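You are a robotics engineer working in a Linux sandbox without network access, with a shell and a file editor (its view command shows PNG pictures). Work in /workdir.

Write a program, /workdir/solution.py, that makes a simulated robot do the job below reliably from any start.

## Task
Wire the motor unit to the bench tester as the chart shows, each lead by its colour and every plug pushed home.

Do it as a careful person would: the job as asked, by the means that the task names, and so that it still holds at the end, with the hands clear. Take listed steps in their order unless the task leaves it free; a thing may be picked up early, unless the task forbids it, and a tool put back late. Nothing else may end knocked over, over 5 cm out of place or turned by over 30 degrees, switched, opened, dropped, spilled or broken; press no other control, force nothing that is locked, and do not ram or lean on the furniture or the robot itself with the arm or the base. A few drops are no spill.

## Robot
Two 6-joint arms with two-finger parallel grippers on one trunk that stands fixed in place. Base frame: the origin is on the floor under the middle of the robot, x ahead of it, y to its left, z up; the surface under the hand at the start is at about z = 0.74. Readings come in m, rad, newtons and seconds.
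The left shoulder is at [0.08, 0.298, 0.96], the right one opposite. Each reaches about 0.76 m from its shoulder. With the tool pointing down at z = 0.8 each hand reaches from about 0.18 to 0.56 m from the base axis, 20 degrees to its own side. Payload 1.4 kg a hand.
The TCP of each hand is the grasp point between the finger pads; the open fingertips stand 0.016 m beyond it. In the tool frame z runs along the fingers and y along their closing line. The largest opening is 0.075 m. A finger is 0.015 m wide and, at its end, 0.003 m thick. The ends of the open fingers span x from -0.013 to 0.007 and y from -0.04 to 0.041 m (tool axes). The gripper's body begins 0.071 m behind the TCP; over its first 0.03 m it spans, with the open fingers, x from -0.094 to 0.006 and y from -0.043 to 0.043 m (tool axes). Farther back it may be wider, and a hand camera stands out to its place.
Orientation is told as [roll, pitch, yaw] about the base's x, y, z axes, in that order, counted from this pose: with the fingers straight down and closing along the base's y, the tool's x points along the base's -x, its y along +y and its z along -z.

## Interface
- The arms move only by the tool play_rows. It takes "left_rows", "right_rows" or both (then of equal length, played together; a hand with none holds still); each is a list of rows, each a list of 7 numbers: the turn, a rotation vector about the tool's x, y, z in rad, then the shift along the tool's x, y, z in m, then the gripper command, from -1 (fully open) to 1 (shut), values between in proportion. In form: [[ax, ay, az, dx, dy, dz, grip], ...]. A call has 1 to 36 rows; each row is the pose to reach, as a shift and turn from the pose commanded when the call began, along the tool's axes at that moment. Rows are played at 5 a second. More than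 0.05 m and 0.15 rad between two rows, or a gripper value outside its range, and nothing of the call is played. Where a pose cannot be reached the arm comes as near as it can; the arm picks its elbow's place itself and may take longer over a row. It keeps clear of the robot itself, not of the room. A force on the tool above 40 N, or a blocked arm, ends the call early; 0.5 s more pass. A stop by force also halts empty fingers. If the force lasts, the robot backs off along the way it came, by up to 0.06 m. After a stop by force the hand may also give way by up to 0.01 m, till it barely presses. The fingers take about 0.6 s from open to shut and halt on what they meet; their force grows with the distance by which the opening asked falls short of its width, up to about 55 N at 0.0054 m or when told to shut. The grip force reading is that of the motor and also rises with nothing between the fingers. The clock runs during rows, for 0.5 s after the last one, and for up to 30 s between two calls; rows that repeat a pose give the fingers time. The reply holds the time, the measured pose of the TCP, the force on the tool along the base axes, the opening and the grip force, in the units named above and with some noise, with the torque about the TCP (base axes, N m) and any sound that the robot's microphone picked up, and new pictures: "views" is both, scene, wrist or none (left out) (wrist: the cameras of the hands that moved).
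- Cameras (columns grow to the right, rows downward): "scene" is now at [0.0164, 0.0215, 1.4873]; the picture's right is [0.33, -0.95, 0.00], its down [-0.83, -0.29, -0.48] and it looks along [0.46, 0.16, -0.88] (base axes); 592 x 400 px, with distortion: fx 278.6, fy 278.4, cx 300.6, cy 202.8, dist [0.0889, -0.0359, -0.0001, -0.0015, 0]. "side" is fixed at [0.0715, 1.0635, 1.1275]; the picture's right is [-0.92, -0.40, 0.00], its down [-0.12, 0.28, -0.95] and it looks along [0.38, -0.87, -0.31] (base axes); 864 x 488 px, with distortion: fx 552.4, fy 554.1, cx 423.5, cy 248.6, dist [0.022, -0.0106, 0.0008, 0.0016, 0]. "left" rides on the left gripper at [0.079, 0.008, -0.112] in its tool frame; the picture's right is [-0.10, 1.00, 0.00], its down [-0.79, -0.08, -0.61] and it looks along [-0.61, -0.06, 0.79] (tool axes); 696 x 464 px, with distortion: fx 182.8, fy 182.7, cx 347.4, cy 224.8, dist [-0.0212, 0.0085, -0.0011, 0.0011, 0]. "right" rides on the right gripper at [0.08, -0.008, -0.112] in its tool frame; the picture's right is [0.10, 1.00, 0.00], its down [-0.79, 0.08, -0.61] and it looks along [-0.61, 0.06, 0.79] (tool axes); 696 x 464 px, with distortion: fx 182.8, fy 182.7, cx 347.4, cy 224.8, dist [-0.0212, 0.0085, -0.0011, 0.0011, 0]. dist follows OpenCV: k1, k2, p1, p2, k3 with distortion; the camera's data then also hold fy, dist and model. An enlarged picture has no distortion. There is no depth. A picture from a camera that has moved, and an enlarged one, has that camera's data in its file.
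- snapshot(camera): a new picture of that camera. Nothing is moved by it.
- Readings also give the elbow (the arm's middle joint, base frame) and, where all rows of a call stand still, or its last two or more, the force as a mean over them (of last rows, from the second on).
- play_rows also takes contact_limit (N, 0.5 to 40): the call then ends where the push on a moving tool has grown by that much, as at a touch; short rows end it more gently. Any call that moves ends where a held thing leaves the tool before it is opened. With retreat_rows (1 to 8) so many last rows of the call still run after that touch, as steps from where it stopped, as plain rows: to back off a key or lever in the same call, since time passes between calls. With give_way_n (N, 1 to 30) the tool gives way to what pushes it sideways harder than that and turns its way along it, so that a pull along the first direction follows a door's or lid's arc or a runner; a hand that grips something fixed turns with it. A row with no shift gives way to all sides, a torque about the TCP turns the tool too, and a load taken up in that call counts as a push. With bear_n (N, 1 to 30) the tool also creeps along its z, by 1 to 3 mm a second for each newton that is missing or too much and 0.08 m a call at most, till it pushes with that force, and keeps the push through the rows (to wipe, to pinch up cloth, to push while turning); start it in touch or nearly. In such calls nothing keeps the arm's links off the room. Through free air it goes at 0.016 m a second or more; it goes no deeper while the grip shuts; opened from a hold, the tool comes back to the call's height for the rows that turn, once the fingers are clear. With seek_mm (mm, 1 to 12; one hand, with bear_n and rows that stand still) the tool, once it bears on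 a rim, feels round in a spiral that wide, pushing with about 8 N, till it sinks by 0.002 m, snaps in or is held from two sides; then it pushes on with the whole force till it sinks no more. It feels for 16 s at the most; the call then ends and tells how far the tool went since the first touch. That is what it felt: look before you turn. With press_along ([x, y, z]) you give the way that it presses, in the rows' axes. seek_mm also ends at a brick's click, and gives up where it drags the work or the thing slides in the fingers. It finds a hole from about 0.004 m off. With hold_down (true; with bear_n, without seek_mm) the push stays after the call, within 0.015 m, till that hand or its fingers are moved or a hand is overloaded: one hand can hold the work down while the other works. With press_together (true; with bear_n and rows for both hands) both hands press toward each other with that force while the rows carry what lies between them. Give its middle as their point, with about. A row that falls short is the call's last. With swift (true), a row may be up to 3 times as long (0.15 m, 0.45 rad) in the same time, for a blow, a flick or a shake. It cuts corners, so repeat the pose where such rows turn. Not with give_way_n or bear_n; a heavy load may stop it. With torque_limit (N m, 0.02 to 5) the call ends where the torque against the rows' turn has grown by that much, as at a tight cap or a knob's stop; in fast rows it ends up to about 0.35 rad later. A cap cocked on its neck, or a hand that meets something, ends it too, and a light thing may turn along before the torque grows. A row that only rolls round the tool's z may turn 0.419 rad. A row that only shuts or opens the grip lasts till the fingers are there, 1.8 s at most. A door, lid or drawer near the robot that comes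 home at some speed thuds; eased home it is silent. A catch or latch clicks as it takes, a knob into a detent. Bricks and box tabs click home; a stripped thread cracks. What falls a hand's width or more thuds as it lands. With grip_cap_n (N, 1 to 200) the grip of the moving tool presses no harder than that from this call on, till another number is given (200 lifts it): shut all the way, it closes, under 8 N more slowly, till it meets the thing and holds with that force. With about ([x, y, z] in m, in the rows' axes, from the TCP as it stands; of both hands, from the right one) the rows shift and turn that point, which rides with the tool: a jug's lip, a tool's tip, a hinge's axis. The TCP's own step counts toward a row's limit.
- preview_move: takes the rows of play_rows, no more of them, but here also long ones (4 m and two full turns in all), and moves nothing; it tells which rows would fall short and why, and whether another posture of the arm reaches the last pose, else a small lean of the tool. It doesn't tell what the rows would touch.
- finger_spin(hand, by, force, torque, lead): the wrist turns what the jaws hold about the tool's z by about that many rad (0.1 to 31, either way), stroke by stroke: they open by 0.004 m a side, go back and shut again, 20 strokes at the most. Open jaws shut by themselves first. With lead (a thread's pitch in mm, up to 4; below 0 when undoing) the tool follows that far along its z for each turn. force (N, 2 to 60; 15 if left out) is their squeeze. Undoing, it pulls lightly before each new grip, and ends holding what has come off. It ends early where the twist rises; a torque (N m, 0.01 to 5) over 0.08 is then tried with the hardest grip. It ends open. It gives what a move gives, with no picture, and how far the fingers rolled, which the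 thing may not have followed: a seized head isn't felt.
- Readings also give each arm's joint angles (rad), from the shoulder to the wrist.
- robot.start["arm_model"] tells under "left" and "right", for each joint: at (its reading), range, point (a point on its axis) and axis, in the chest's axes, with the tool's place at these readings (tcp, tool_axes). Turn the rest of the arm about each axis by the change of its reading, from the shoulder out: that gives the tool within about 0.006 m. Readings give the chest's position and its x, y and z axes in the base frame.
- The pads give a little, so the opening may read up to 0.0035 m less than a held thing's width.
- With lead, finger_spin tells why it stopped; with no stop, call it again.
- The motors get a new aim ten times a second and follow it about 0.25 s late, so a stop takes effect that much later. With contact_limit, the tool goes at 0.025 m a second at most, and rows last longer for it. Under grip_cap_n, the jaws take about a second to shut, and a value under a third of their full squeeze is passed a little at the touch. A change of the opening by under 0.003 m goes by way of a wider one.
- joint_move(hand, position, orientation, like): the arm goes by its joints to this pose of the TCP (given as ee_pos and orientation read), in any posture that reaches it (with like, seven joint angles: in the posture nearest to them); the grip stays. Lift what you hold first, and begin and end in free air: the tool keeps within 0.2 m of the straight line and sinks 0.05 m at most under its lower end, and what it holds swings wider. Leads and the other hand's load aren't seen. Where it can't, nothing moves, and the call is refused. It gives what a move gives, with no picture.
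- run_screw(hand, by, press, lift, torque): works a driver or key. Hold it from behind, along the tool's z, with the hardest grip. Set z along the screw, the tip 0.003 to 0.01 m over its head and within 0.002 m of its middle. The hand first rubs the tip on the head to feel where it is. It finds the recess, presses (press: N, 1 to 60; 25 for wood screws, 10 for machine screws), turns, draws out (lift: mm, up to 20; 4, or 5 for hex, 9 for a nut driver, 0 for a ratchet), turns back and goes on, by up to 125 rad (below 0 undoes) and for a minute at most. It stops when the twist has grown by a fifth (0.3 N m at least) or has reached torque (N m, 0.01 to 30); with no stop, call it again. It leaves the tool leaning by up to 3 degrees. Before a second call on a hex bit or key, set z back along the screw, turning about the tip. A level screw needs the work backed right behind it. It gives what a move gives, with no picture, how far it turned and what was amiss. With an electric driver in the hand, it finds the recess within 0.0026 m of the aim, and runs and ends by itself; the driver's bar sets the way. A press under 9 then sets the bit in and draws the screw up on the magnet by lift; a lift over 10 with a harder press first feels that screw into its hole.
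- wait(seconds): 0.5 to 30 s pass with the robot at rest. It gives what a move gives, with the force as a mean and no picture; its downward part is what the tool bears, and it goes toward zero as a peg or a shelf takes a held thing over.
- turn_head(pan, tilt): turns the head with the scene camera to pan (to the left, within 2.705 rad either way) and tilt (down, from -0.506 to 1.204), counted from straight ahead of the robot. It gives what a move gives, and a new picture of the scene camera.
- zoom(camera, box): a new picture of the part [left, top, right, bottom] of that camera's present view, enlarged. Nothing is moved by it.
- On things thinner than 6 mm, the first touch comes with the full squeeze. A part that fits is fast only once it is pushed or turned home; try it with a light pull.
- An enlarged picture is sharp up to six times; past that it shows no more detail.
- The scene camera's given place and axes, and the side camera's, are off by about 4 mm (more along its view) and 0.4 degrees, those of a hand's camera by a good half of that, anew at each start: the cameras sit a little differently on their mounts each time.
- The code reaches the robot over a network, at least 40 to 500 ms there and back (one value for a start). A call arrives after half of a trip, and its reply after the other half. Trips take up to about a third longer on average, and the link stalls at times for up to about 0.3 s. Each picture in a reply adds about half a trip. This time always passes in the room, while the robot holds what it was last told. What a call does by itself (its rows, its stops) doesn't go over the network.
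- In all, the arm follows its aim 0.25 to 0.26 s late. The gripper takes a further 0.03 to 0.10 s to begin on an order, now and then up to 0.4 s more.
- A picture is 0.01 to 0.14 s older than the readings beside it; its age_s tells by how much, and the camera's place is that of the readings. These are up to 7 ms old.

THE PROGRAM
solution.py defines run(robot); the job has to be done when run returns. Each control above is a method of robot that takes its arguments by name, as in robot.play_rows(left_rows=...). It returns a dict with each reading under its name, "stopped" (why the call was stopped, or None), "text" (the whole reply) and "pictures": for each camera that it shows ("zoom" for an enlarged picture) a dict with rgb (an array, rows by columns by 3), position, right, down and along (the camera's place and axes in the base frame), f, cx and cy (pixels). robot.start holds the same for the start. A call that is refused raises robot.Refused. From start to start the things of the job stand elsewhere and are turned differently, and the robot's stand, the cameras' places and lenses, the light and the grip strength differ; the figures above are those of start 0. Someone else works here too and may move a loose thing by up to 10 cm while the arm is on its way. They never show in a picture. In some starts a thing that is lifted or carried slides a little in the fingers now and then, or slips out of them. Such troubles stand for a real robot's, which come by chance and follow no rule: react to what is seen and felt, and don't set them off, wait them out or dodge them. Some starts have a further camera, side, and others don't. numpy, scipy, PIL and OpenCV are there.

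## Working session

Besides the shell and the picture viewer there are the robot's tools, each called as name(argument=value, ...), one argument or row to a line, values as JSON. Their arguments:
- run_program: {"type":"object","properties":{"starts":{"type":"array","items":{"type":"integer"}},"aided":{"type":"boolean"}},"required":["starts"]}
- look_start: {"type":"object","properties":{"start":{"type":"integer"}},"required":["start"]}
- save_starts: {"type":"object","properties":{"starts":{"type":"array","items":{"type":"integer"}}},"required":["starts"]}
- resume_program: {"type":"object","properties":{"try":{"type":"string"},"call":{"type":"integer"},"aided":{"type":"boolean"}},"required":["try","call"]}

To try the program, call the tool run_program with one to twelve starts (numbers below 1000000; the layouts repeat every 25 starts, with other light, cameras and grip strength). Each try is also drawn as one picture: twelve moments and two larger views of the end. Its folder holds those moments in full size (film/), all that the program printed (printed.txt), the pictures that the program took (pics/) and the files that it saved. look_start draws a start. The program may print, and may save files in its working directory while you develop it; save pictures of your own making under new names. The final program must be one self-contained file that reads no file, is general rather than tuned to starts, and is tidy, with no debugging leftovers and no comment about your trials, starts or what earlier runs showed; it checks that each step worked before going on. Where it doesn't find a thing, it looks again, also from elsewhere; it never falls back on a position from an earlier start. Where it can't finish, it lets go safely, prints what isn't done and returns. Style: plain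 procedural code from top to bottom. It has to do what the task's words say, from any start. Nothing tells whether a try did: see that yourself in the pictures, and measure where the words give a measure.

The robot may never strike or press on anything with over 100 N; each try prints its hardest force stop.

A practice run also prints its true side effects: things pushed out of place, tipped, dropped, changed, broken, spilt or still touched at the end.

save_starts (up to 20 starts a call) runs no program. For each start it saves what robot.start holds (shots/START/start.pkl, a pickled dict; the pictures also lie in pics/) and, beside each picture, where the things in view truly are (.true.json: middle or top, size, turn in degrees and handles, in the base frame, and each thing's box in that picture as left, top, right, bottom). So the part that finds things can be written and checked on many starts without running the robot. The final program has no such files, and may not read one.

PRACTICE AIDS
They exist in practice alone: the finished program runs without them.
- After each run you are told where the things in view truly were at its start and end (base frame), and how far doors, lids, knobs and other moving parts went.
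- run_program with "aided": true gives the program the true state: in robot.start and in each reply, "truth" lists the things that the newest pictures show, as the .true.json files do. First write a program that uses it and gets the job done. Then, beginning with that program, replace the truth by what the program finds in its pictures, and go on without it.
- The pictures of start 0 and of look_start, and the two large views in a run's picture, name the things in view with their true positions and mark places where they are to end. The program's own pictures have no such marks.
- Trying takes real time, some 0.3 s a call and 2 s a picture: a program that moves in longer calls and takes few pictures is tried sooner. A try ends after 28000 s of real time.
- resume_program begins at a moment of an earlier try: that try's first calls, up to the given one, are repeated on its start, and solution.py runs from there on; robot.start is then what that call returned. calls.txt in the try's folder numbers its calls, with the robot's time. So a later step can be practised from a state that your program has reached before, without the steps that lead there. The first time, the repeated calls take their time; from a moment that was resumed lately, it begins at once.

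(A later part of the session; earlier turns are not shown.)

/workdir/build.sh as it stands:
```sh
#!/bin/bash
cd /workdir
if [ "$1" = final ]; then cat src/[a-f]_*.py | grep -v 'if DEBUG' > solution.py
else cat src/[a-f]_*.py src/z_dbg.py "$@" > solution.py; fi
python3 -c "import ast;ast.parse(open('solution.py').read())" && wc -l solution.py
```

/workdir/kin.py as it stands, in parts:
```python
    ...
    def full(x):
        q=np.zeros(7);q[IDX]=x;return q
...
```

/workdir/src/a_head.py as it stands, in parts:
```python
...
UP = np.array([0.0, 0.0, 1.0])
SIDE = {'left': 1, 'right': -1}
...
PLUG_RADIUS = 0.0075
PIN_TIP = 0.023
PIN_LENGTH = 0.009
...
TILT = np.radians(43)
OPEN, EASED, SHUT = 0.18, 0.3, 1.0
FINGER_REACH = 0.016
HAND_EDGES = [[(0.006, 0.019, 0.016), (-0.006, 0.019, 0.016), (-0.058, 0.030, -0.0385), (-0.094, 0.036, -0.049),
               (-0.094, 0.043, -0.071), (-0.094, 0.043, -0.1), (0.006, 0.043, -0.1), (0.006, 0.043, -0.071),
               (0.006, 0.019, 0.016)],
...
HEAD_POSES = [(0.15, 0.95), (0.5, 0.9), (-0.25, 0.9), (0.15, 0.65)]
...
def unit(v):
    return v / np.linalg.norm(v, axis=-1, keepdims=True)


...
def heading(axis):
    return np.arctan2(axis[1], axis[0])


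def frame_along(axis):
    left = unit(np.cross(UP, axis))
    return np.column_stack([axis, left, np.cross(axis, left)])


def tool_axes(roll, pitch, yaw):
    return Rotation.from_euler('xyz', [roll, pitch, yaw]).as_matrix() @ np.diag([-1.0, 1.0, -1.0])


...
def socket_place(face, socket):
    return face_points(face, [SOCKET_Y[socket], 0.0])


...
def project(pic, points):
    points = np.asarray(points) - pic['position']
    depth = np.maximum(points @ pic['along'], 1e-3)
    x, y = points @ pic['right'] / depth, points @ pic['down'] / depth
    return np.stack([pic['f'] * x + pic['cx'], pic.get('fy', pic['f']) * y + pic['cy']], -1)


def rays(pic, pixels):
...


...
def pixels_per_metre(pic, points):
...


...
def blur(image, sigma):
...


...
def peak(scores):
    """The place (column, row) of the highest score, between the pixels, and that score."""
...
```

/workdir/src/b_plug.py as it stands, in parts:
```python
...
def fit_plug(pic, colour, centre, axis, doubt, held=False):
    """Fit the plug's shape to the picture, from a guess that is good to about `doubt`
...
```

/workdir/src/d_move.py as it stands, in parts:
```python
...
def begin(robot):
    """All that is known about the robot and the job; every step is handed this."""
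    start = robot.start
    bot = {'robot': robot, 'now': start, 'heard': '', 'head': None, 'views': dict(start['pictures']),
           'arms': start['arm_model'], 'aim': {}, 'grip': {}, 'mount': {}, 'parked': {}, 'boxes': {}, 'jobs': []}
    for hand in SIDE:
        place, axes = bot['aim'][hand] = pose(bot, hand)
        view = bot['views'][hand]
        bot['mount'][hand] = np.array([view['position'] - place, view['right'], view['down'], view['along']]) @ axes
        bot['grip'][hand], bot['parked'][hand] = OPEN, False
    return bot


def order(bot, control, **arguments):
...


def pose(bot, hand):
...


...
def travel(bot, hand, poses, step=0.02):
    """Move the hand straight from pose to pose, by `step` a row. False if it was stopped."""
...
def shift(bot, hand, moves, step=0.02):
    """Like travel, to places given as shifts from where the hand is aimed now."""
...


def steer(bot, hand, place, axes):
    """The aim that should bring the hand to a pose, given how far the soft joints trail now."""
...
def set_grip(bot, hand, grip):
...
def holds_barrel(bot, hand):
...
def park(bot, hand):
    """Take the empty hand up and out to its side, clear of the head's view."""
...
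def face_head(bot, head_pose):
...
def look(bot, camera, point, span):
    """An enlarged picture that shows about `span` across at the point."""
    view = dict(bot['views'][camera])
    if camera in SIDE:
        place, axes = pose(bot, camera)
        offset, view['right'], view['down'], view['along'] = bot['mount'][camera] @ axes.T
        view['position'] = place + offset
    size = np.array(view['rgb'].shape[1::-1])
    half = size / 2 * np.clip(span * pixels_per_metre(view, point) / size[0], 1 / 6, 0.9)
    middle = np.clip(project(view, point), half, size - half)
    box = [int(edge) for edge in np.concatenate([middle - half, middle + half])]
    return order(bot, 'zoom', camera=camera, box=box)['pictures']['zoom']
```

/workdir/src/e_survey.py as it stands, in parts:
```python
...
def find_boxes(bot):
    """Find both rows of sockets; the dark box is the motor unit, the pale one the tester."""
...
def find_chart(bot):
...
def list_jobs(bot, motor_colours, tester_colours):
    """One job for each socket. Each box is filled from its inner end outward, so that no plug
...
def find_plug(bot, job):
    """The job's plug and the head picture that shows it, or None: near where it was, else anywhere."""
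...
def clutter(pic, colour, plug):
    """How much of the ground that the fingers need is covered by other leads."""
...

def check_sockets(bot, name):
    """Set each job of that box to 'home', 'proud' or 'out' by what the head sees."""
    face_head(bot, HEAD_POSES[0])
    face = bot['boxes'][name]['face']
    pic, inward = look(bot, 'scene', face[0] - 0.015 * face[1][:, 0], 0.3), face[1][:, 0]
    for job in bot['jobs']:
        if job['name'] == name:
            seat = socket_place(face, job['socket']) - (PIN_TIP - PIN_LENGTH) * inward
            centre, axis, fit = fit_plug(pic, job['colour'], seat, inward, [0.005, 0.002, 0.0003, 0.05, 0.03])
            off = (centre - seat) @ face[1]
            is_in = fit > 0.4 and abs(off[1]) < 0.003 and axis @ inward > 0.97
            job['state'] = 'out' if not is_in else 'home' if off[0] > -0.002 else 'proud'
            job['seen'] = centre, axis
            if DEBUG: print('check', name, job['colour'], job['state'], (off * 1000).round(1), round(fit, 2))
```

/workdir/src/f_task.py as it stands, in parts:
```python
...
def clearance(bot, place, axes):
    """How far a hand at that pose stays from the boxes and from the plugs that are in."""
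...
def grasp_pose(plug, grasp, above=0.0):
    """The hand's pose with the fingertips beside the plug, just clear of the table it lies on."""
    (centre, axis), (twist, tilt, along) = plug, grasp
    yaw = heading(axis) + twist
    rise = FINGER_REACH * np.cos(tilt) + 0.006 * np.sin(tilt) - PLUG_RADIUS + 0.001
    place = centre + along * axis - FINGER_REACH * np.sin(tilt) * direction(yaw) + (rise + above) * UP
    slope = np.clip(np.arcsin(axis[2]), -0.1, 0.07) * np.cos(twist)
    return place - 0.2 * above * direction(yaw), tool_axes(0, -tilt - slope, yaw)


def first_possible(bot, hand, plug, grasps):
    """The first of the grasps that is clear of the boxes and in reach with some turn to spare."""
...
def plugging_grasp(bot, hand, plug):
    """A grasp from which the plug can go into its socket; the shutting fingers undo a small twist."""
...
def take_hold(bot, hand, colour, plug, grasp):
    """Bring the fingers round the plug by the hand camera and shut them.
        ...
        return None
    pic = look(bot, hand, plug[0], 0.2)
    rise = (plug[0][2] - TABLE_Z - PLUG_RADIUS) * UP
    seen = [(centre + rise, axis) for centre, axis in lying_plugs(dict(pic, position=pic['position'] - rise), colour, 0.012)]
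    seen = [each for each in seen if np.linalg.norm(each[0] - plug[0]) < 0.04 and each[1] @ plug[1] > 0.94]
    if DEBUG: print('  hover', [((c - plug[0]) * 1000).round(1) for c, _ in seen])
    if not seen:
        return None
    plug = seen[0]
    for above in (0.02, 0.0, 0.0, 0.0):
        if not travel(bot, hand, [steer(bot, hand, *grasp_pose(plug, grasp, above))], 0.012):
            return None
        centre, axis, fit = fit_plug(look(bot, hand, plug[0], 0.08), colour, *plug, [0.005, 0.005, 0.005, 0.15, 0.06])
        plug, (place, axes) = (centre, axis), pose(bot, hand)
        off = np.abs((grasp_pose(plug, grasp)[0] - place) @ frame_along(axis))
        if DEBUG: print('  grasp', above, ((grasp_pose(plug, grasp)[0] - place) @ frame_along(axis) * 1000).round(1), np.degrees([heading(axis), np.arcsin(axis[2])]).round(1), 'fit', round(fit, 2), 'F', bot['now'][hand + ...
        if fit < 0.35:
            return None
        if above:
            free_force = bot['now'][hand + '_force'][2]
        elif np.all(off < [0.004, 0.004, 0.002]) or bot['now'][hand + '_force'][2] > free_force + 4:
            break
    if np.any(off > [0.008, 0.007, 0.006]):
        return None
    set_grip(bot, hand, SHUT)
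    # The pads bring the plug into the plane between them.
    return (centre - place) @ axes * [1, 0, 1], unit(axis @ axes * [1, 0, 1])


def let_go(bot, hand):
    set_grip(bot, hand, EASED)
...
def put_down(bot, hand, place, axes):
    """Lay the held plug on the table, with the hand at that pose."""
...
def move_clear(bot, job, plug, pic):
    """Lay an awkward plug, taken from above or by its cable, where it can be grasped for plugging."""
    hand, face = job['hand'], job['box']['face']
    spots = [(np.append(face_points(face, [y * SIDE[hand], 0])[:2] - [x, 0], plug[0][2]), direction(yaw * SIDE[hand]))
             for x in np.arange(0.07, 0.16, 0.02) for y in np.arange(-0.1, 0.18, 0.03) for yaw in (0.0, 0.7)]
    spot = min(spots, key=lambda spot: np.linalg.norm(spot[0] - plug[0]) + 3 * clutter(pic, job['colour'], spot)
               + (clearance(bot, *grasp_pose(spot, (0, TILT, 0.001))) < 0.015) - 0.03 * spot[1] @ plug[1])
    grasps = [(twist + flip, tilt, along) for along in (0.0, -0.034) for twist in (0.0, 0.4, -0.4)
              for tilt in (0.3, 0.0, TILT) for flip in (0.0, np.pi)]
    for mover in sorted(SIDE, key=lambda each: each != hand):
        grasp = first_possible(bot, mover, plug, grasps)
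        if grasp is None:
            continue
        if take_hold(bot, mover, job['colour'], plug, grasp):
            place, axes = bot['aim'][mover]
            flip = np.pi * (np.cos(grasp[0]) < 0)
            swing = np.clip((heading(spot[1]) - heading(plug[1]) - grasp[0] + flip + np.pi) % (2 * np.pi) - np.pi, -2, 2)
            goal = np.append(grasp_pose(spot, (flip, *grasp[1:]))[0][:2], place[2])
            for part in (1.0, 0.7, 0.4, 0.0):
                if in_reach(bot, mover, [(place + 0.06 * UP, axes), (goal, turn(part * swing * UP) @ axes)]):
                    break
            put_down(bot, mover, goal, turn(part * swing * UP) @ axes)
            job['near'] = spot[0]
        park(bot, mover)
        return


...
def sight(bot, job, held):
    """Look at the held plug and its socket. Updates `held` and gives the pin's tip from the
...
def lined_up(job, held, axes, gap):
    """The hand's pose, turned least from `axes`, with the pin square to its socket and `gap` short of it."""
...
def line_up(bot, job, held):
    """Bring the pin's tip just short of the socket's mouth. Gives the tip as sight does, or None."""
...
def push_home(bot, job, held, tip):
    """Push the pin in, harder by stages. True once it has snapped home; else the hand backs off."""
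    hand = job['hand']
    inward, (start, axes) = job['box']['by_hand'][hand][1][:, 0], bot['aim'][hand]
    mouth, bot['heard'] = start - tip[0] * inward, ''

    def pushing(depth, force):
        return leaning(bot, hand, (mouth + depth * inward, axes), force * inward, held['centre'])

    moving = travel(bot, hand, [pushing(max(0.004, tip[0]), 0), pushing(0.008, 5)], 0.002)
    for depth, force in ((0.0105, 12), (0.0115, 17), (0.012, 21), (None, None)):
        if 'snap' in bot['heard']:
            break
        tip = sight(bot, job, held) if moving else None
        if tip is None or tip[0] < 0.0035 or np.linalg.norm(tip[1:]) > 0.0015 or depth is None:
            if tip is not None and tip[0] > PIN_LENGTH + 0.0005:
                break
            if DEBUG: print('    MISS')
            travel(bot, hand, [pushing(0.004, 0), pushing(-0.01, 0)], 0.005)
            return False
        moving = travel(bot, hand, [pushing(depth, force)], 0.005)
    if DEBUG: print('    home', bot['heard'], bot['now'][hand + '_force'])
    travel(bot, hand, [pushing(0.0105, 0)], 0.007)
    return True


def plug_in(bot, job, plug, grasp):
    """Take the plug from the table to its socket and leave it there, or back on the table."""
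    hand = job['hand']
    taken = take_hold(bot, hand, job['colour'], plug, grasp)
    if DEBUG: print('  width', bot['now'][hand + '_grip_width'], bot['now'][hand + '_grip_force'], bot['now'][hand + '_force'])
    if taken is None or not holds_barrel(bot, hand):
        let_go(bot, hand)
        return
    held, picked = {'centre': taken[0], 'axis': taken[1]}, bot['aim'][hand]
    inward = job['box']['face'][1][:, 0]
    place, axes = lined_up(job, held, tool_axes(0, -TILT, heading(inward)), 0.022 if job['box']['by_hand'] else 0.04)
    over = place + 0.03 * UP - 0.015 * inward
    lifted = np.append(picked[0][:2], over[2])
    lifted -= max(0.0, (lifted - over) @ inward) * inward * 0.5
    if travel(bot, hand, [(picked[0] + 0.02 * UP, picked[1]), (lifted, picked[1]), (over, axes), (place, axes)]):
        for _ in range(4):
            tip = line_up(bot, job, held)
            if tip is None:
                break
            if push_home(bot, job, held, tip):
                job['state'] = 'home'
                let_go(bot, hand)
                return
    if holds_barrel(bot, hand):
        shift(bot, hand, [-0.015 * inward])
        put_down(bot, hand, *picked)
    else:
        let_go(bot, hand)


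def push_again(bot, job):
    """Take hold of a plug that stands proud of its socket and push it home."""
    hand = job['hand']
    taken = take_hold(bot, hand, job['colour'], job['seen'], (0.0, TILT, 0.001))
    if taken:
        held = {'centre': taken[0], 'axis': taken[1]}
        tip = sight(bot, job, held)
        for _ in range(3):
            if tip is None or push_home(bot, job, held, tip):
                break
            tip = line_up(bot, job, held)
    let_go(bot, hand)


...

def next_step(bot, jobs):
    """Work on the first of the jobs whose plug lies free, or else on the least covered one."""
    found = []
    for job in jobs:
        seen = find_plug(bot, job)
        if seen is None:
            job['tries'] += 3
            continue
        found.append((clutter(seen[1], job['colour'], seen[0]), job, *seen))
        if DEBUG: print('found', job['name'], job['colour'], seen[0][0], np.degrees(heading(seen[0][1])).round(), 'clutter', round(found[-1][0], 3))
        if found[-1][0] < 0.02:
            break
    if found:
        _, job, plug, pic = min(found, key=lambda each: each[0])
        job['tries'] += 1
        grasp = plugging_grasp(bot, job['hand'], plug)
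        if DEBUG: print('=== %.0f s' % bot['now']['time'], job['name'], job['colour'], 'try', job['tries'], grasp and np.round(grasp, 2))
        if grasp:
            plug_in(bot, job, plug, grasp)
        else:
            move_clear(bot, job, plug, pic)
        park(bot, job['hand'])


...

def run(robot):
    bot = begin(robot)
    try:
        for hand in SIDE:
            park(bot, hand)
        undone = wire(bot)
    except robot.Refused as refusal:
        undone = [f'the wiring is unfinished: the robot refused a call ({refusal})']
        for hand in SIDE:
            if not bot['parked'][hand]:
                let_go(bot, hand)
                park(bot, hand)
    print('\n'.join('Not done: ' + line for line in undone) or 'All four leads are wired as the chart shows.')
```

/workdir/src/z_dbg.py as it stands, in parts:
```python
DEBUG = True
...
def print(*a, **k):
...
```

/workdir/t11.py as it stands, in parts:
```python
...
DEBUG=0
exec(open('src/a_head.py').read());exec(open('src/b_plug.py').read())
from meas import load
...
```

```bash
cd /workdir && grep -h "check " runs/013_start102/log.txt | head -8; grep -h "check " runs/013_start1{01,17,21}/log.txt | awk '{print $(NF-4),$(NF-3),$(NF-2),$(NF-1),$NF}' | tr '\n' ';'; grep -h -A3 "preview_move" runs/013_start121/log.txt | cut -c1-170 | head -30
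```

```text
  #209 check motor unit green home [-1.2  0.5 -0. ] 0.88
check motor unit yellow home [ 0.4  0.1 -0. ] 0.9
check motor unit blue home [-0.   0.3 -0. ] 0.87
check motor unit red home [ 0.4  0.2 -0. ] 0.88
  #210 check tester blue out [0. 0. 0.] 0.0
check tester green home [ 0.5  0.1 -0. ] 0.88
check tester red home [ 0.4 -0.1 -0. ] 0.92
check tester yellow home [ 0.3  0.1 -0. ] 0.9
0.1 0.2 -0. ] 0.82;[-0.7 0.1 -0. ] 0.88;0.5 0.3 -0. ] 0.89;0.2 -0.1 -0. ] 0.87;0.5 -0.1 -0. ] 0.88;0.3 -0.1 -0. ] 0.84;0.3 -0.2 -0. ] 0.9;0.2 -0.1 -0. ] 0.88;0.2 0.3 -0. ] 0.86;0.3 0.2 -0. ] 0.89;0.3 0.4 -0. ] 0.88;out [0. 0. 0.] 0.0;0.3 -0.4 -0. ] 0.87;0.4 -0.1 -0. ] 0.84;0.4 -0.1 -0. ] 0.9;0.4 -0.2 -0. ] 0.87;0.1 0.2 -0. ] 0.87;0.3 0.2 -0. ] 0.89;0.2 0.3 -0. ] 0.89;[-0.1 -0.3 -0. ] 0.9;0.3 -0.4 -0. ] 0.88;0.2 -0.1 -0. ] 0.82;0.4 -0.1 -0. ] 0.89;0.4 -0.2 -0. ] 0.88;0.6 0. -0. ] 0.88;0.6 -0. -0. ] 0.91;0.4 -0.4 -0. ] 0.88;0. 0.2 -0. ] 0.86;0.4 -0.4 -0. ] 0.89;0.4 -0.3 -0. ] 0.88;0.5 -0.3 -0. ] 0.92;0.2 -0.1 -0. ] 0.91;  ! 98 preview_move right hand would fall short: row 1, 2, 3 (row 1: joint 6 at its end (1 is at the shoulder); short by 0.086 m and 0.07 rad; no clear posture reaches th
  ! 99 preview_move right hand would fall short: row 1, 2, 3 (row 1: joint 6 at its end (1 is at the shoulder); short by 0.047 m and 0.052 rad; no clear posture reaches t
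  ! 100 preview_move right hand would fall short: row 2, 3 (row 2: the arm would meet the robot's body; short by 0.083 m and 0.035 rad; another posture of the arm reaches
  ! 101 preview_move right hand would fall short: row 2, 3 (row 2: the arm would meet the robot's body; short by 0.087 m and 0.035 rad; no clear posture reaches the last 
  ! 102 preview_move right hand would fall short: row 1, 2, 3 (row 1: joint 4, 6 at its end (1 is at the shoulder); short by 0.111 m and 0.105 rad; no clear posture reach
  ! 103 preview_move right hand would fall short: row 1, 2, 3 (row 1: joint 4, 6 at its end (1 is at the shoulder); short by 0.13 m and 0.122 rad; no clear posture reache
  ! 104 preview_move right hand would fall short: row 2, 3 (row 2: the arm would meet the robot's body; short by 0.087 m and 0.035 rad; no clear posture reaches the last 
=== 145 s tester blue try 1 None
  #107   hover [array([-4.3, -1.2, -3. ])]
  #109   grasp 0.02 [  2.7   3.  -19.8] [-68.8  -0.2] fit 0.82 F [-1.1, -0.3, 2.4]
--
  ! 162 preview_move right hand would fall short: row 1, 2, 3 (row 1: joint 4, 6 at its end (1 is at the shoulder); short by 0.152 m and 0.105 rad; no clear posture reach
  ! 163 preview_move right hand would fall short: row 1, 2, 3 (row 1: joint 6 at its end (1 is at the shoulder); short by 0.094 m and 0.07 rad; no clear posture reaches t
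=== 239 s tester red try 1 [0.28 0.75 0.  ]
  #166   hover [array([-1.4, -6.5, -1.7])]
  #168   grasp 0.02 [  1.    2.5 -17.9] [-69.1   0.6] fit 0.85 F [-0.2, 0.4, 1.1]
```

```bash
cd /workdir && cp -r src src_v1 && python3 - <<'E'
import re
def sub(path, old, new, count=1):
    t=open(path).read()
    assert t.count(old)>=1, (path, old[:60])
    open(path,'w').write(t.replace(old,new,count))

sub('src/a_head.py',"FINGER_REACH = 0.016\n","FINGER_REACH = 0.016\nFINGERTIP = np.array([(0.0055, 0, 0.0145), (-0.0125, 0, 0.0145), (0.0055, 0.0077, -0.0125), (0.0055, 0.0028, 0.0148)])\n")
sub('src/d_move.py',"""'arms': start['arm_model'], 'aim': {}, 'grip': {}, 'mount': {}, 'parked': {}, 'boxes': {}, 'jobs': []}""",
"""'arms': start['arm_model'], 'aim': {}, 'grip': {}, 'mount': {}, 'mount_error': {}, 'parked': {},
           'boxes': {}, 'jobs': []}""")
sub('src/d_move.py',"bot['grip'][hand], bot['parked'][hand] = OPEN, False\n","bot['mount_error'][hand], bot['grip'][hand], bot['parked'][hand] = np.zeros(3), OPEN, False\n")
sub('src/d_move.py',"""    return order(bot, 'zoom', camera=camera, box=box)['pictures']['zoom']
""","""    pic = order(bot, 'zoom', camera=camera, box=box)['pictures']['zoom']
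    return dict(pic, position=pic['position'] - axes @ bot['mount_error'][camera]) if camera in SIDE else pic


def fingertips_off(bot, hand, pic):
    \"\"\"How far from their true place the open fingertips seem to be in the picture; zero if not seen.\"\"\"
    (place, axes), opening = pose(bot, hand), bot['now'][hand + '_grip_width']
    light, tips = np.log(blur(pic['rgb'].max(2), 0.7) + 8), []
    for side in (-1, 1):
        corners = project(pic, place + (FINGERTIP + [0, opening / 2, 0]) * [1, side, 1] @ axes.T)
        half = int(0.007 * pixels_per_metre(pic, place + axes @ FINGERTIP[0]))
        drawn = np.full((2 * half + 1, 2 * half + 1), 255, np.uint8)
        cv2.fillPoly(drawn, [np.int32(16 * (corners - corners[0] + half))], 0, cv2.LINE_AA, 4)
        wedge = blur(drawn, 0.7) - blur(drawn, 6)
        tips.append(peak(cv2.matchTemplate(light - blur(light, 6), wedge, cv2.TM_CCOEFF_NORMED))[0] + half)
    sights = rays(pic, tips)
    sights /= (sights @ (sights.mean(0) @ axes * [1, 0, 1] @ axes.T))[:, None]
    across = sights[1] - sights[0]
    if across @ axes[:, 1] <= 0.9995 * np.linalg.norm(across):
        return np.zeros(3)
    off = pic['position'] + sights.mean(0) * opening / np.linalg.norm(across) - place - axes @ FINGERTIP[0]
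    return off if np.linalg.norm(off) < 0.01 else np.zeros(3)
""")

sub('src/f_task.py',"- PLUG_RADIUS + 0.001\n","- PLUG_RADIUS + 0.002\n")
t=open('src/f_task.py').read()
a=t.index("    plug = seen[0]\n"); b=t.index("    set_grip(bot, hand, SHUT)")
t=t[:a]+'''    plug = seen[0]
    if not travel(bot, hand, [steer(bot, hand, *grasp_pose(plug, grasp, 0.022))], 0.012):
        return None
    pic = look(bot, hand, plug[0], 0.08)
    error, free_force = fingertips_off(bot, hand, pic), bot['now'][hand + '_force'][2]
    bot['mount_error'][hand] += error @ pose(bot, hand)[1]
    if DEBUG: print('  tips', (error * 1000).round(1), (bot['mount_error'][hand] * 1000).round(1))
    pic, plug = dict(pic, position=pic['position'] - error), (plug[0] - error, plug[1])
    for heights in ((0.018, 0.0), (0.0,), (0.0,), ()):
        centre, axis, fit = fit_plug(pic, colour, *plug, [0.005, 0.005, 0.005, 0.15, 0.06])
        plug, (place, axes) = (centre, axis), pose(bot, hand)
        off = np.abs((grasp_pose(plug, grasp)[0] - place) @ frame_along(axis))
        touching = bot['now'][hand + '_force'][2] > free_force + 4
        if DEBUG: print('  grasp', ((grasp_pose(plug, grasp)[0] - place) @ frame_along(axis) * 1000).round(1), np.degrees([heading(axis), np.arcsin(axis[2])]).round(1), 'fit', round(fit, 2), 'F', bot['now'][hand + '_force'])
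        if fit < 0.35 or touching or not heights or np.all(off < [0.004, 0.004, 0.0015]):
            break
        if not travel(bot, hand, [steer(bot, hand, *grasp_pose(plug, grasp, above)) for above in heights], 0.003):
            return None
        pic = look(bot, hand, plug[0], 0.08)
    if fit < 0.35 or np.any(off > [0.008, 0.007, 0.005]):
        return None
'''+t[b:]

a=t.index("    moving = travel(bot, hand, [pushing(max(0.004"); b=t.index("def push_again")
t=t[:a]+'''    moving = travel(bot, hand, [pushing(max(0.004, tip[0]), 0), pushing(0.008, 5)], 0.002)
    for force in (12, 17, 21, None):
        snapped = 'snap' in bot['heard']
        if not snapped:
            tip = sight(bot, job, held) if moving else None
            entered = tip is not None and tip[0] > 0.0035 and np.linalg.norm(tip[1:]) < 0.003
            if not entered or (force is None and tip[0] < PIN_LENGTH):
                if DEBUG: print('    MISS')
                travel(bot, hand, [pushing(0.004, 0), pushing(-0.01, 0)], 0.005)
                return False
        # After the snap one more stage makes sure that the barrel lies against the socket.
        if force:
            moving = travel(bot, hand, [pushing(0.011, force)], 0.005)
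        if snapped:
            break
    if DEBUG: print('    home', bot['heard'], bot['now'][hand + '_force'])
    travel(bot, hand, [pushing(0.011, 0)], 0.007)
    return True


def plug_in(bot, job):
    """Take the held plug to its socket and leave it there, or else back on the table."""
    hand, held, picked = job['hand'], job['held'], bot['aim'][job['hand']]
    inward = job['box']['face'][1][:, 0]
    place, axes = lined_up(job, held, tool_axes(0, -TILT, heading(inward)), 0.022 if job['box']['by_hand'] else 0.04)
    over = place + 0.03 * UP - 0.015 * inward
    lifted = np.append(picked[0][:2], over[2])
    lifted -= max(0.0, (lifted - over) @ inward) * inward * 0.5
    if DEBUG: print('=== %.0f s' % bot['now']['time'], job['name'], job['colour'], 'try', job['tries'], 'carry')
    if travel(bot, hand, [(picked[0] + 0.02 * UP, picked[1]), (lifted, picked[1]), (over, axes), (place, axes)]):
        for _ in range(4):
            tip = line_up(bot, job, held)
            if tip is None:
                break
            if push_home(bot, job, held, tip):
                job['state'] = 'home'
                break
    if job['state'] == 'out' and holds_barrel(bot, hand):
        shift(bot, hand, [-0.015 * inward])
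        put_down(bot, hand, *picked)
    else:
        let_go(bot, hand)
    park(bot, hand)


'''+t[b:]
t=t.replace("""    return (centre - place) @ axes * [1, 0, 1], unit(axis @ axes * [1, 0, 1])""","""    return {'centre': (centre - place) @ axes * [1, 0, 1], 'axis': unit(axis @ axes * [1, 0, 1])}""")
t=t.replace("""    taken = take_hold(bot, hand, job['colour'], job['seen'], (0.0, TILT, 0.001))
    if taken:
        held = {'centre': taken[0], 'axis': taken[1]}
""","""    held = take_hold(bot, hand, job['colour'], job['seen'], (0.0, TILT, 0.001))
    if held:
""")
t=t.replace("""            tip = line_up(bot, job, held)
    let_go(bot, hand)
""","""            tip = line_up(bot, job, held)
    let_go(bot, hand)
    park(bot, hand)
""")
t=t.replace("""               + (clearance(bot, *grasp_pose(spot, (0, TILT, 0.001))) < 0.015) - 0.03 * spot[1] @ plug[1])""",
"""               + (clearance(bot, *grasp_pose(spot, (0, TILT, 0.001))) < 0.015) - 0.03 * spot[1] @ plug[1]
               + 5 * max(0.0, (spot[0][1] - plug[0][1]) * SIDE[hand] + 0.01))""")
t=t.replace("""        grasp = first_possible(bot, mover, plug, grasps)
        if grasp is None:""","""        grasp = None if holds_barrel(bot, mover) else first_possible(bot, mover, plug, grasps)
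        if grasp is None:""")
a=t.index("def next_step"); b=t.index("def run(robot)")
t=t[:a]+'''def take_next(bot, jobs, most_tries):
    """Take hold of the first of the jobs' plugs that lies free, or else of the least covered one.
    Gives its job, or None once no job is left that may still be tried."""
    while jobs := [job for job in jobs if job['state'] == 'out' and job['tries'] < most_tries]:
        found = []
        for job in jobs:
            seen = find_plug(bot, job)
            if seen is None:
                job['tries'] += 3
                continue
            found.append((clutter(seen[1], job['colour'], seen[0]), job, *seen))
            if DEBUG: print('found', job['name'], job['colour'], seen[0][0], np.degrees(heading(seen[0][1])).round(), 'clutter', round(found[-1][0], 3))
            if found[-1][0] < 0.02:
                break
        if not found:
            continue
        _, job, plug, pic = min(found, key=lambda each: each[0])
        job['tries'] += 1
        hand, grasp = job['hand'], plugging_grasp(bot, job['hand'], plug)
        if DEBUG: print('=== %.0f s' % bot['now']['time'], job['name'], job['colour'], 'try', job['tries'], grasp and np.round(grasp, 2))
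        if grasp is None:
            move_clear(bot, job, plug, pic)
            continue
        job['held'] = take_hold(bot, hand, job['colour'], plug, grasp)
        if DEBUG: print('  width', bot['now'][hand + '_grip_width'], bot['now'][hand + '_grip_force'], bot['now'][hand + '_force'])
        if job['held'] and holds_barrel(bot, hand):
            return job
        let_go(bot, hand)
        park(bot, hand)
    return None


def way_in(job):
    """How far toward the lead's other end the plug has to go to reach its socket."""
    return (job['near'] - socket_place(job['box']['face'], job['socket']))[1] * SIDE[job['hand']]


def wire_front_leads(bot):
    """The two leads nearest the bench's edge could slide off it, so both their ends are held.
    The end that gives the cable more slack goes in first."""
    found = [job for job in bot['jobs'] if job['hand'] == 'left' and find_plug(bot, job)]
    for front in sorted(found, key=lambda job: job['near'][0])[:2]:
        ends = [take_next(bot, [job], 3) for job in bot['jobs'][::-1] if job['colour'] == front['colour']]
        for job in sorted(filter(None, ends), key=way_in, reverse=True):
            plug_in(bot, job)


def wire(bot):
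    """Do the job. Gives what is left undone, as a list of sentences."""
    if not find_boxes(bot):
        return ['nothing is wired: the sockets of the motor unit and the tester were not both found']
    chart = find_chart(bot)
    if chart is None:
        return ['nothing is wired: the chart could not be read']
    list_jobs(bot, *chart)
    wire_front_leads(bot)
    for most_tries in (3, 6, 9):
        for name in bot['boxes']:
            while job := take_next(bot, [job for job in bot['jobs'] if job['name'] == name], most_tries):
                plug_in(bot, job)
        check_sockets(bot)
        proud = [job for job in bot['jobs'] if job['state'] == 'proud']
        for job in proud:
            push_again(bot, job)
        if proud:
            check_sockets(bot)
        if all(job['state'] == 'home' for job in bot['jobs']):
            break
    return [f"the {job['colour']} plug is not home in socket {job['socket'] + 1} from the left of the {job['name']}"
            for job in bot['jobs'] if job['state'] != 'home']


'''+t[b:]
open('src/f_task.py','w').write(t)

t=open('src/e_survey.py').read()
a=t.index("def check_sockets")
t=t[:a]+'''def check_sockets(bot):
    """Set each job to 'home', 'proud' or 'out' by what the head sees."""
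    face_head(bot, HEAD_POSES[0])
    for name, box in bot['boxes'].items():
        face, inward = box['face'], box['face'][1][:, 0]
        pic = look(bot, 'scene', face[0] - 0.015 * inward, 0.3)
        for job in (job for job in bot['jobs'] if job['name'] == name):
            seat = socket_place(face, job['socket']) - (PIN_TIP - PIN_LENGTH) * inward
            centre, axis, fit = fit_plug(pic, job['colour'], seat, inward, [0.005, 0.002, 0.0003, 0.05, 0.03])
            off = (centre - seat) @ face[1]
            is_in = fit > 0.4 and abs(off[1]) < 0.003 and axis @ inward > 0.97
            job['state'] = 'out' if not is_in else 'home' if off[0] > -0.001 else 'proud'
            job['seen'] = centre, axis
            if DEBUG: print('check', name, job['colour'], job['state'], (off * 1000).round(1), round(fit, 2))
'''
open('src/e_survey.py','w').write(t)
E
cat > summ.py <<'E'
import sys,glob,re
for run in sorted(sum([glob.glob(f'/workdir/runs/{a}*') for a in sys.argv[1:]],[])):
    try: t=open(run+'/log.txt').read()
    except OSError: print(run,'no log');continue
    out=[]
    for part in t.split('=== ')[1:]:
        m=re.match(r'(\d+) s (motor unit|tester) (\w+) try (\d+) (.*)',part.split('\n')[0])
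        tag=m[2][0].upper()+m[3][0]; carry=m[5].startswith('carry')
        ev=''
        if m[5].startswith('None'): ev+=' CLEAR'
        if 'hover []' in part: ev+=' nohover'
        w=re.search(r'width ([\d.]+)',part)
        if w and not 0.012<float(w[1])<0.0135: ev+=' w'+w[1]
        fz=[float(x) for x in re.findall(r'grasp .* F \[.*, (\S+)\]',part)]
        if fz and max(fz)>10: ev+=f' Fz{max(fz):.0f}'
        ev+=' MISS'*part.count('MISS')
        for k in('pop','thud','stopped','room','proud'):
            if k in part: ev+=f' {k}*{part.count(k)}'
        if re.search(r'play_rows.*short',part): ev+=' short'
        if carry and 'home heard: snap' not in part: ev+=' NOSNAP'
        fits=[float(x) for x in re.findall(r'held .* fit ([\d.]+)',part)]
        if fits and min(fits)<0.6: ev+=f' fit{min(fits)}'
        faces=[int(x) for x in re.findall(r'face (\d+) of',part)]
        if faces and min(faces)<26: ev+=f' face{min(faces)}'
        if carry: out.append(f"{tag}{part.count('tip [')}{'('+m[1]+'s'+ev+')' if ev else ''}")
        elif ev: out.append(f"<{tag} {m[1]}s{ev}>")
    offs=[float(x) for x in re.findall(r'check .* home \[ *(\S+)',t)]
    print(run.split('/')[-1],' '.join(out),'| min',min(offs,default=None),t.strip().split('\n')[-1][-60:].replace('All four leads are wired as the chart shows.','OK'))
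E
./build.sh
```

```text
1072 solution.py
```

run_program(
  starts=[102,114,116,105],
)

```text
start 102: the program ran to its end; ended at 441 s after 256 calls; force stops 0; side effects: none; picture: runs/014_start102/film.png
truly, at the start (base frame, m): red lead middle [0.354, 0.17, 0.743]; red plug middle [0.383, 0.543, 0.747], turned -28.0 degrees; red plug middle [0.383, -0.203, 0.747], turned -152.0 degrees; blue lead middle [0.218, 0.189, 0.743]; blue plug middle [0.25, 0.563, 0.747], turned -28.0 degrees; blue plug middle [0.245, -0.184, 0.747], turned -152.0 degrees; yellow lead middle [0.4, 0.17, 0.743]; yellow plug middle [0.429, 0.543, 0.747], turned -28.0 degrees; yellow plug middle [0.429, -0.203, 0.747], turned -152.0 degrees; green lead middle [0.277, 0.155, 0.743]; green plug middle [0.306, 0.529, 0.747], turned -28.0 degrees; green plug middle [0.308, -0.218, 0.747], turned -152.0 degrees
truly, at the end (base frame, m): red lead middle [0.343, 0.186, 0.753]; red plug middle [0.452, 0.482, 0.782], turned -90.0 degrees; red plug middle [0.452, -0.094, 0.782], turned -90.0 degrees; blue lead middle [0.287, 0.198, 0.754]; blue plug middle [0.452, 0.434, 0.782], turned -90.0 degrees; blue plug middle [0.452, 0.002, 0.782], turned -90.0 degrees; yellow lead middle [0.352, 0.137, 0.753]; yellow plug middle [0.452, 0.386, 0.782], turned -90.0 degrees; yellow plug middle [0.452, -0.142, 0.782], turned -91.0 degrees; green lead middle [0.279, 0.171, 0.753]; green plug middle [0.451, 0.338, 0.783], turned -90.0 degrees; green plug middle [0.452, -0.046, 0.782], turned -90.0 degrees; outlet guard middle [0.305, 0.77, 0.77], turned -90.0 degrees; new impeller middle [0.43, 0.74, 0.752], turned -80.0 degrees
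All four leads are wired as the chart shows.

start 114: the program ran to its end; ended at 419 s after 292 calls; force stops 0; side effects: test blue lead a on the floor; test blue lead b is still touched; picture: runs/014_start114/film.png
truly, at the start (base frame, m): red lead middle [0.354, 0.22, 0.743]; red plug middle [0.383, 0.593, 0.747], turned -28.0 degrees; red plug middle [0.383, -0.153, 0.747], turned -152.0 degrees; blue lead middle [0.224, 0.238, 0.743]; blue plug middle [0.249, 0.612, 0.747], turned -27.0 degrees; blue plug middle [0.257, -0.135, 0.747], turned -151.0 degrees; yellow lead middle [0.4, 0.22, 0.743]; yellow plug middle [0.429, 0.593, 0.747], turned -28.0 degrees; yellow plug middle [0.429, -0.153, 0.747], turned -152.0 degrees; green lead middle [0.296, 0.231, 0.743]; green plug middle [0.331, 0.604, 0.747], turned -29.0 degrees; green plug middle [0.32, -0.143, 0.747], turned -153.0 degrees
truly, at the end (base frame, m): red lead middle [0.34, 0.235, 0.753]; red plug middle [0.452, 0.532, 0.782], turned -90.0 degrees; red plug middle [0.452, -0.044, 0.782], turned -89.0 degrees; blue lead middle [0.237, -0.155, 0.077]; blue plug middle [0.26, -0.232, 0.009], turned -132.0 degrees; blue plug middle [0.05, -0.095, 0.148], turned 163.0 degrees; yellow lead middle [0.348, 0.184, 0.754]; yellow plug middle [0.452, 0.436, 0.782], turned -90.0 degrees; yellow plug middle [0.452, -0.092, 0.782], turned -90.0 degrees; green lead middle [0.275, 0.201, 0.753]; green plug middle [0.452, 0.388, 0.782], turned -90.0 degrees; green plug middle [0.452, 0.004, 0.782], turned -90.0 degrees; outlet guard middle [0.305, 0.82, 0.77], turned -90.0 degrees
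Not done: the blue plug is not home in socket 2 from the left of the motor unit
Not done: the blue plug is not home in socket 1 from the left of the tester

start 116: the program ran to its end; ended at 361 s after 217 calls; force stops 0; side effects: none; picture: runs/014_start116/film.png
truly, at the start (base frame, m): red lead middle [0.354, 0.07, 0.743]; red plug middle [0.383, 0.443, 0.747], turned -28.0 degrees; red plug middle [0.383, -0.303, 0.747], turned -152.0 degrees; blue lead middle [0.221, 0.025, 0.743]; blue plug middle [0.253, 0.398, 0.747], turned -28.0 degrees; blue plug middle [0.248, -0.348, 0.747], turned -152.0 degrees; yellow lead middle [0.415, 0.11, 0.743]; yellow plug middle [0.459, 0.482, 0.747], turned -30.0 degrees; yellow plug middle [0.428, -0.264, 0.747], turned -154.0 degrees; green lead middle [0.308, 0.07, 0.743]; green plug middle [0.337, 0.443, 0.747], turned -28.0 degrees; green plug middle [0.337, -0.303, 0.747], turned -152.0 degrees
truly, at the end (base frame, m): red lead middle [0.338, 0.087, 0.753]; red plug middle [0.452, 0.382, 0.782], turned -91.0 degrees; red plug middle [0.452, -0.194, 0.782], turned -90.0 degrees; blue lead middle [0.284, 0.104, 0.755]; blue plug middle [0.451, 0.334, 0.782], turned -90.0 degrees; blue plug middle [0.452, -0.098, 0.782], turned -90.0 degrees; yellow lead middle [0.329, 0.044, 0.753]; yellow plug middle [0.452, 0.286, 0.782], turned -91.0 degrees; yellow plug middle [0.451, -0.242, 0.781], turned -90.0 degrees; green lead middle [0.282, 0.054, 0.754]; green plug middle [0.451, 0.238, 0.782], turned -90.0 degrees; green plug middle [0.452, -0.146, 0.782], turned -90.0 degrees; outlet guard middle [0.305, 0.67, 0.77], turned -90.0 degrees; new impeller middle [0.43, 0.64, 0.752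], turned -80.0 degrees
All four leads are wired as the chart shows.

start 105: the program ran to its end; ended at 539 s after 284 calls; force stops 7, the hardest at 42 N; side effects: none; picture: runs/014_start105/film.png
truly, at the start (base frame, m): red lead middle [0.454, 0.02, 0.743]; red plug middle [0.483, 0.393, 0.747], turned -28.0 degrees; red plug middle [0.483, -0.353, 0.747], turned -152.0 degrees; blue lead middle [0.352, -0.04, 0.743]; blue plug middle [0.36, 0.334, 0.747], turned -25.0 degrees; blue plug middle [0.401, -0.411, 0.747], turned -149.0 degrees; yellow lead middle [0.5, 0.02, 0.743]; yellow plug middle [0.529, 0.393, 0.747], turned -28.0 degrees; yellow plug middle [0.529, -0.354, 0.747], turned -152.0 degrees; green lead middle [0.394, 0.044, 0.743]; green plug middle [0.422, 0.417, 0.747], turned -28.0 degrees; green plug middle [0.424, -0.329, 0.747], turned -152.0 degrees; outlet guard middle [0.405, 0.62, 0.77], turned -90.0 degrees; new impeller middle [0.53, 0.59, 0.752], turned -80.0 degrees
truly, at the end (base frame, m): red lead middle [0.439, 0.033, 0.754]; red plug middle [0.551, 0.331, 0.782], turned -89.0 degrees; red plug middle [0.55, -0.244, 0.783], turned -89.0 degrees; blue lead middle [0.385, 0.052, 0.756]; blue plug middle [0.552, 0.284, 0.782], turned -90.0 degrees; blue plug middle [0.551, -0.148, 0.782], turned -89.0 degrees; yellow lead middle [0.483, -0.01, 0.749]; yellow plug middle [0.552, 0.236, 0.783], turned -90.0 degrees; yellow plug middle [0.529, -0.355, 0.747], turned -145.0 degrees; green lead middle [0.382, 0.006, 0.754]; green plug middle [0.552, 0.188, 0.782], turned -91.0 degrees; green plug middle [0.551, -0.196, 0.782], turned -89.0 degrees; outlet guard middle [0.405, 0.62, 0.77],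 turned -90.0 degrees
Not done: the yellow plug is not home in socket 4 from the left of the tester
```

```bash
cd /workdir; python3 summ.py 014; grep -v "face \|  held \|  tip " runs/014_start114/log.txt | cut -c1-210 | head -60
```

```text
014_start102 <Tb 8s CLEAR> Tb5 Mb4 Mg7(163s room*3 NOSNAP fit0.53) Tg4 My11(247s MISS) Mr5 Tr5 Ty5 | min -0.4 OK
014_start105 Tb5 Mb4 Mg5(139s room*2 fit0.56) Tg5(178s stopped*1) My4 Mr5(273s stopped*1) Tr7(322s NOSNAP) <Ty 361s w0.0296 stopped*1> <Ty 381s w0.0296 Fz30> <Ty 400s w0.0289 stopped*1> <Ty 420s w0.0289 Fz29 stopped*1> <Ty 440s w0.0289 stopped*1> <Ty 460s w0.0292 stopped*1> <Ty 478s w0.0289 Fz27> <Ty 500s w0.0322 stopped*1> <Ty 518s w0.0289 stopped*1> | min -0.8 low plug is not home in socket 4 from the left of the tester
014_start114 <Tb 8s CLEAR thud*2> Mg4 Tg5 My4 Mr4 Tr5 Ty4 | min 0.3 lue plug is not home in socket 1 from the left of the tester
014_start116 Tb6 Mb4 Mg5 Tg5 My4 Mr6 Tr4 Ty2 | min -0.2 OK
  #4   #5 motor unit [0.4732 0.4596 0.7792] -0.23377120597529255 0.41338712 218
  #6   #7 tester [ 0.471  -0.0205  0.7797] -0.23774076661460902 1.038716 176
  #8   #9   #10   #11   #12   #13 found tester blue [ 0.2613 -0.1332  0.7473] -61.0 clutter 0.0
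  ! 14 preview_move right hand would fall short: row 1, 2, 3 (row 1: joint 4, 6 at its end (1 is at the shoulder); short by 0.132 m and 0.122 rad; no clear posture reaches the last pose from here; it does with 
  ! 15 preview_move right hand would fall short: row 1, 2, 3 (row 1: joint 6 at its end (1 is at the shoulder); short by 0.096 m and 0.105 rad; no clear posture reaches the last pose from here; it does with the
  ! 16 preview_move right hand would fall short: row 2, 3 (row 2: the arm would meet the robot's body; short by 0.085 m and 0.035 rad; no clear posture reaches the last pose from here; it does with the tool tur
  ! 17 preview_move right hand would fall short: row 2, 3 (row 2: the arm would meet the robot's body; short by 0.085 m and 0.035 rad; no clear posture reaches the last pose from here; it does with the tool tur
  ! 18 preview_move right hand would fall short: row 1, 2, 3 (row 1: joint 4 at its end (1 is at the shoulder); short by 0.196 m and 0.175 rad; no clear posture reaches the last pose from here; it does with the
  ! 19 preview_move right hand would fall short: row 1, 2, 3 (row 1: joint 4 at its end (1 is at the shoulder); short by 0.217 m and 0.175 rad; no clear posture reaches the last pose from here)
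  ! 20 preview_move right hand would fall short: row 2, 3 (row 2: the arm would meet the robot's body; short by 0.085 m and 0.035 rad; no clear posture reaches the last pose from here)
=== 8 s tester blue try 1 None
  #23   hover [array([-2.7, -0.4, -1.4])]
  #25   tips [-1.2  3.5  0.9] [ 3.2  0.6 -2. ]
  grasp [  5.5  -1.7 -20.6] [-62.3   0.8] fit 0.8 F [-1.3, 0.5, 1.5]
  #27   grasp [ 0.1 -0.4  0.4] [-62.4   0.9] fit 0.77 F [-2.2, -0.4, 2.4]
  ! 31 play_rows heard: thud
  ! 32 play_rows heard: thud
  #35   #36   #37   #38   #39   #41   #42   #43   #44   #45   #47   #48   #49   #50   #51   #53   #54   #55   #56   #57   #59   #60   #61   #62   #63   #65   #66   #67   #68   #69   #71 found tester green [ 0.3
  ! 72 preview_move right hand would fall short: row 1 (row 1: joint 6 at its end (1 is at the shoulder); short by 0.021 m and 0.017 rad; another posture of the arm reaches the last pose)
=== 76 s tester green try 1 [0.14 0.75 0.  ]
  #75   hover [array([ 0.8, -4.5, -0.8])]
  #77   tips [-0.6  0.3  0.2] [ 3.5  0.3 -2.6]
  grasp [  2.7  -0.6 -20.3] [-61.5   0.9] fit 0.81 F [0.5, 1.0, 0.9]
  #79   grasp [-0.4 -1.7 -0.4] [-61.5   0.7] fit 0.74 F [-0.7, 0.5, 2.3]
  width 0.0127 54.9 [0.3, 2.5, -0.9]
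  #81 found motor unit green [0.3388 0.6    0.7473] 63.0 clutter 0.0
=== 90 s motor unit green try 1 [-0.    0.75  0.  ]
  #84   hover [array([-3.4, 27. ,  7.6])]
  #86   tips [ 2.4  2.3 -0.1] [-2.1 -1.   2.4]
  grasp [ -6.4   2.6 -20. ] [62.8  3.5] fit 0.8 F [0.2, -1.1, 2.8]
  #88   grasp [-1.  -1.3 -0.1] [62.7  3.5] fit 0.78 F [-0.8, -3.3, 2.3]
  width 0.0127 55.1 [1.2, -0.3, 2.1]
=== 103 s motor unit green try 1 carry
  ! 98 play_rows heard: snap
    home heard: snap [-21.3, -1.4, -4.8]
=== 137 s tester green try 1 carry
  ! 114 play_rows heard: snap
    home heard: snap [-17.0, 1.6, -2.4]
  #120 found motor unit yellow [0.4359 0.59   0.7474] 61.0 clutter 0.0
=== 174 s motor unit yellow try 1 [-0.    0.75  0.  ]
  #123   hover [array([-3.2, 21.5,  6.5])]
  #125   tips [-0.2  0.5 -0.9] [-1.6 -0.6  3.2]
  grasp [ -0.4  -0.4 -19.4] [61.4  3.5] fit 0.87 F [0.0, 1.3, 0.9]
  #127   grasp [-1.7 -0.  -0.5] [61.5  3.4] fit 0.81 F [-1.5, -0.9, 2.1]
  width 0.0127 54.7 [-2.8, -1.4, 1.5]
=== 187 s motor unit yellow try 1 carry
  ! 137 play_rows heard: snap
    home heard: snap [-10.8, 2.0, -6.5]
  #143 found motor unit red [0.39   0.5901 0.7474] 62.0 clutter 0.0
=== 219 s motor unit red try 1 [-0.    0.75  0.  ]
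  #146   hover [array([-4. , 22. ,  8.4])]
  #148   tips [ 0.1 -0.2  0. ] [-1.6 -0.8  3.1]
  grasp [ -2.3   1.8 -21.4] [61.5  3.6] fit 0.88 F [0.6, -0.4, 2.4]
  #150   grasp [ 0.6 -2.5 -0. ] [61.5  3.5] fit 0.82 F [-2.5, -2.5, 2.1]
  width 0.0127 54.6 [-2.5, -0.8, 2.3]
=== 232 s motor unit red try 1 carry
  ! 160 play_rows heard: snap
    home heard: snap [-20.4, -4.7, -4.3]
  #166 found tester red [ 0.3863 -0.1475  0.7473] -68.0 clutter 0.0
  ! 167 preview_move right hand would fall short: row 1 (row 1: joint 4, 6 at its end (1 is at the shoulder); short by 0.011 m and 0.017 rad; another posture of the arm reaches the last pose)
```

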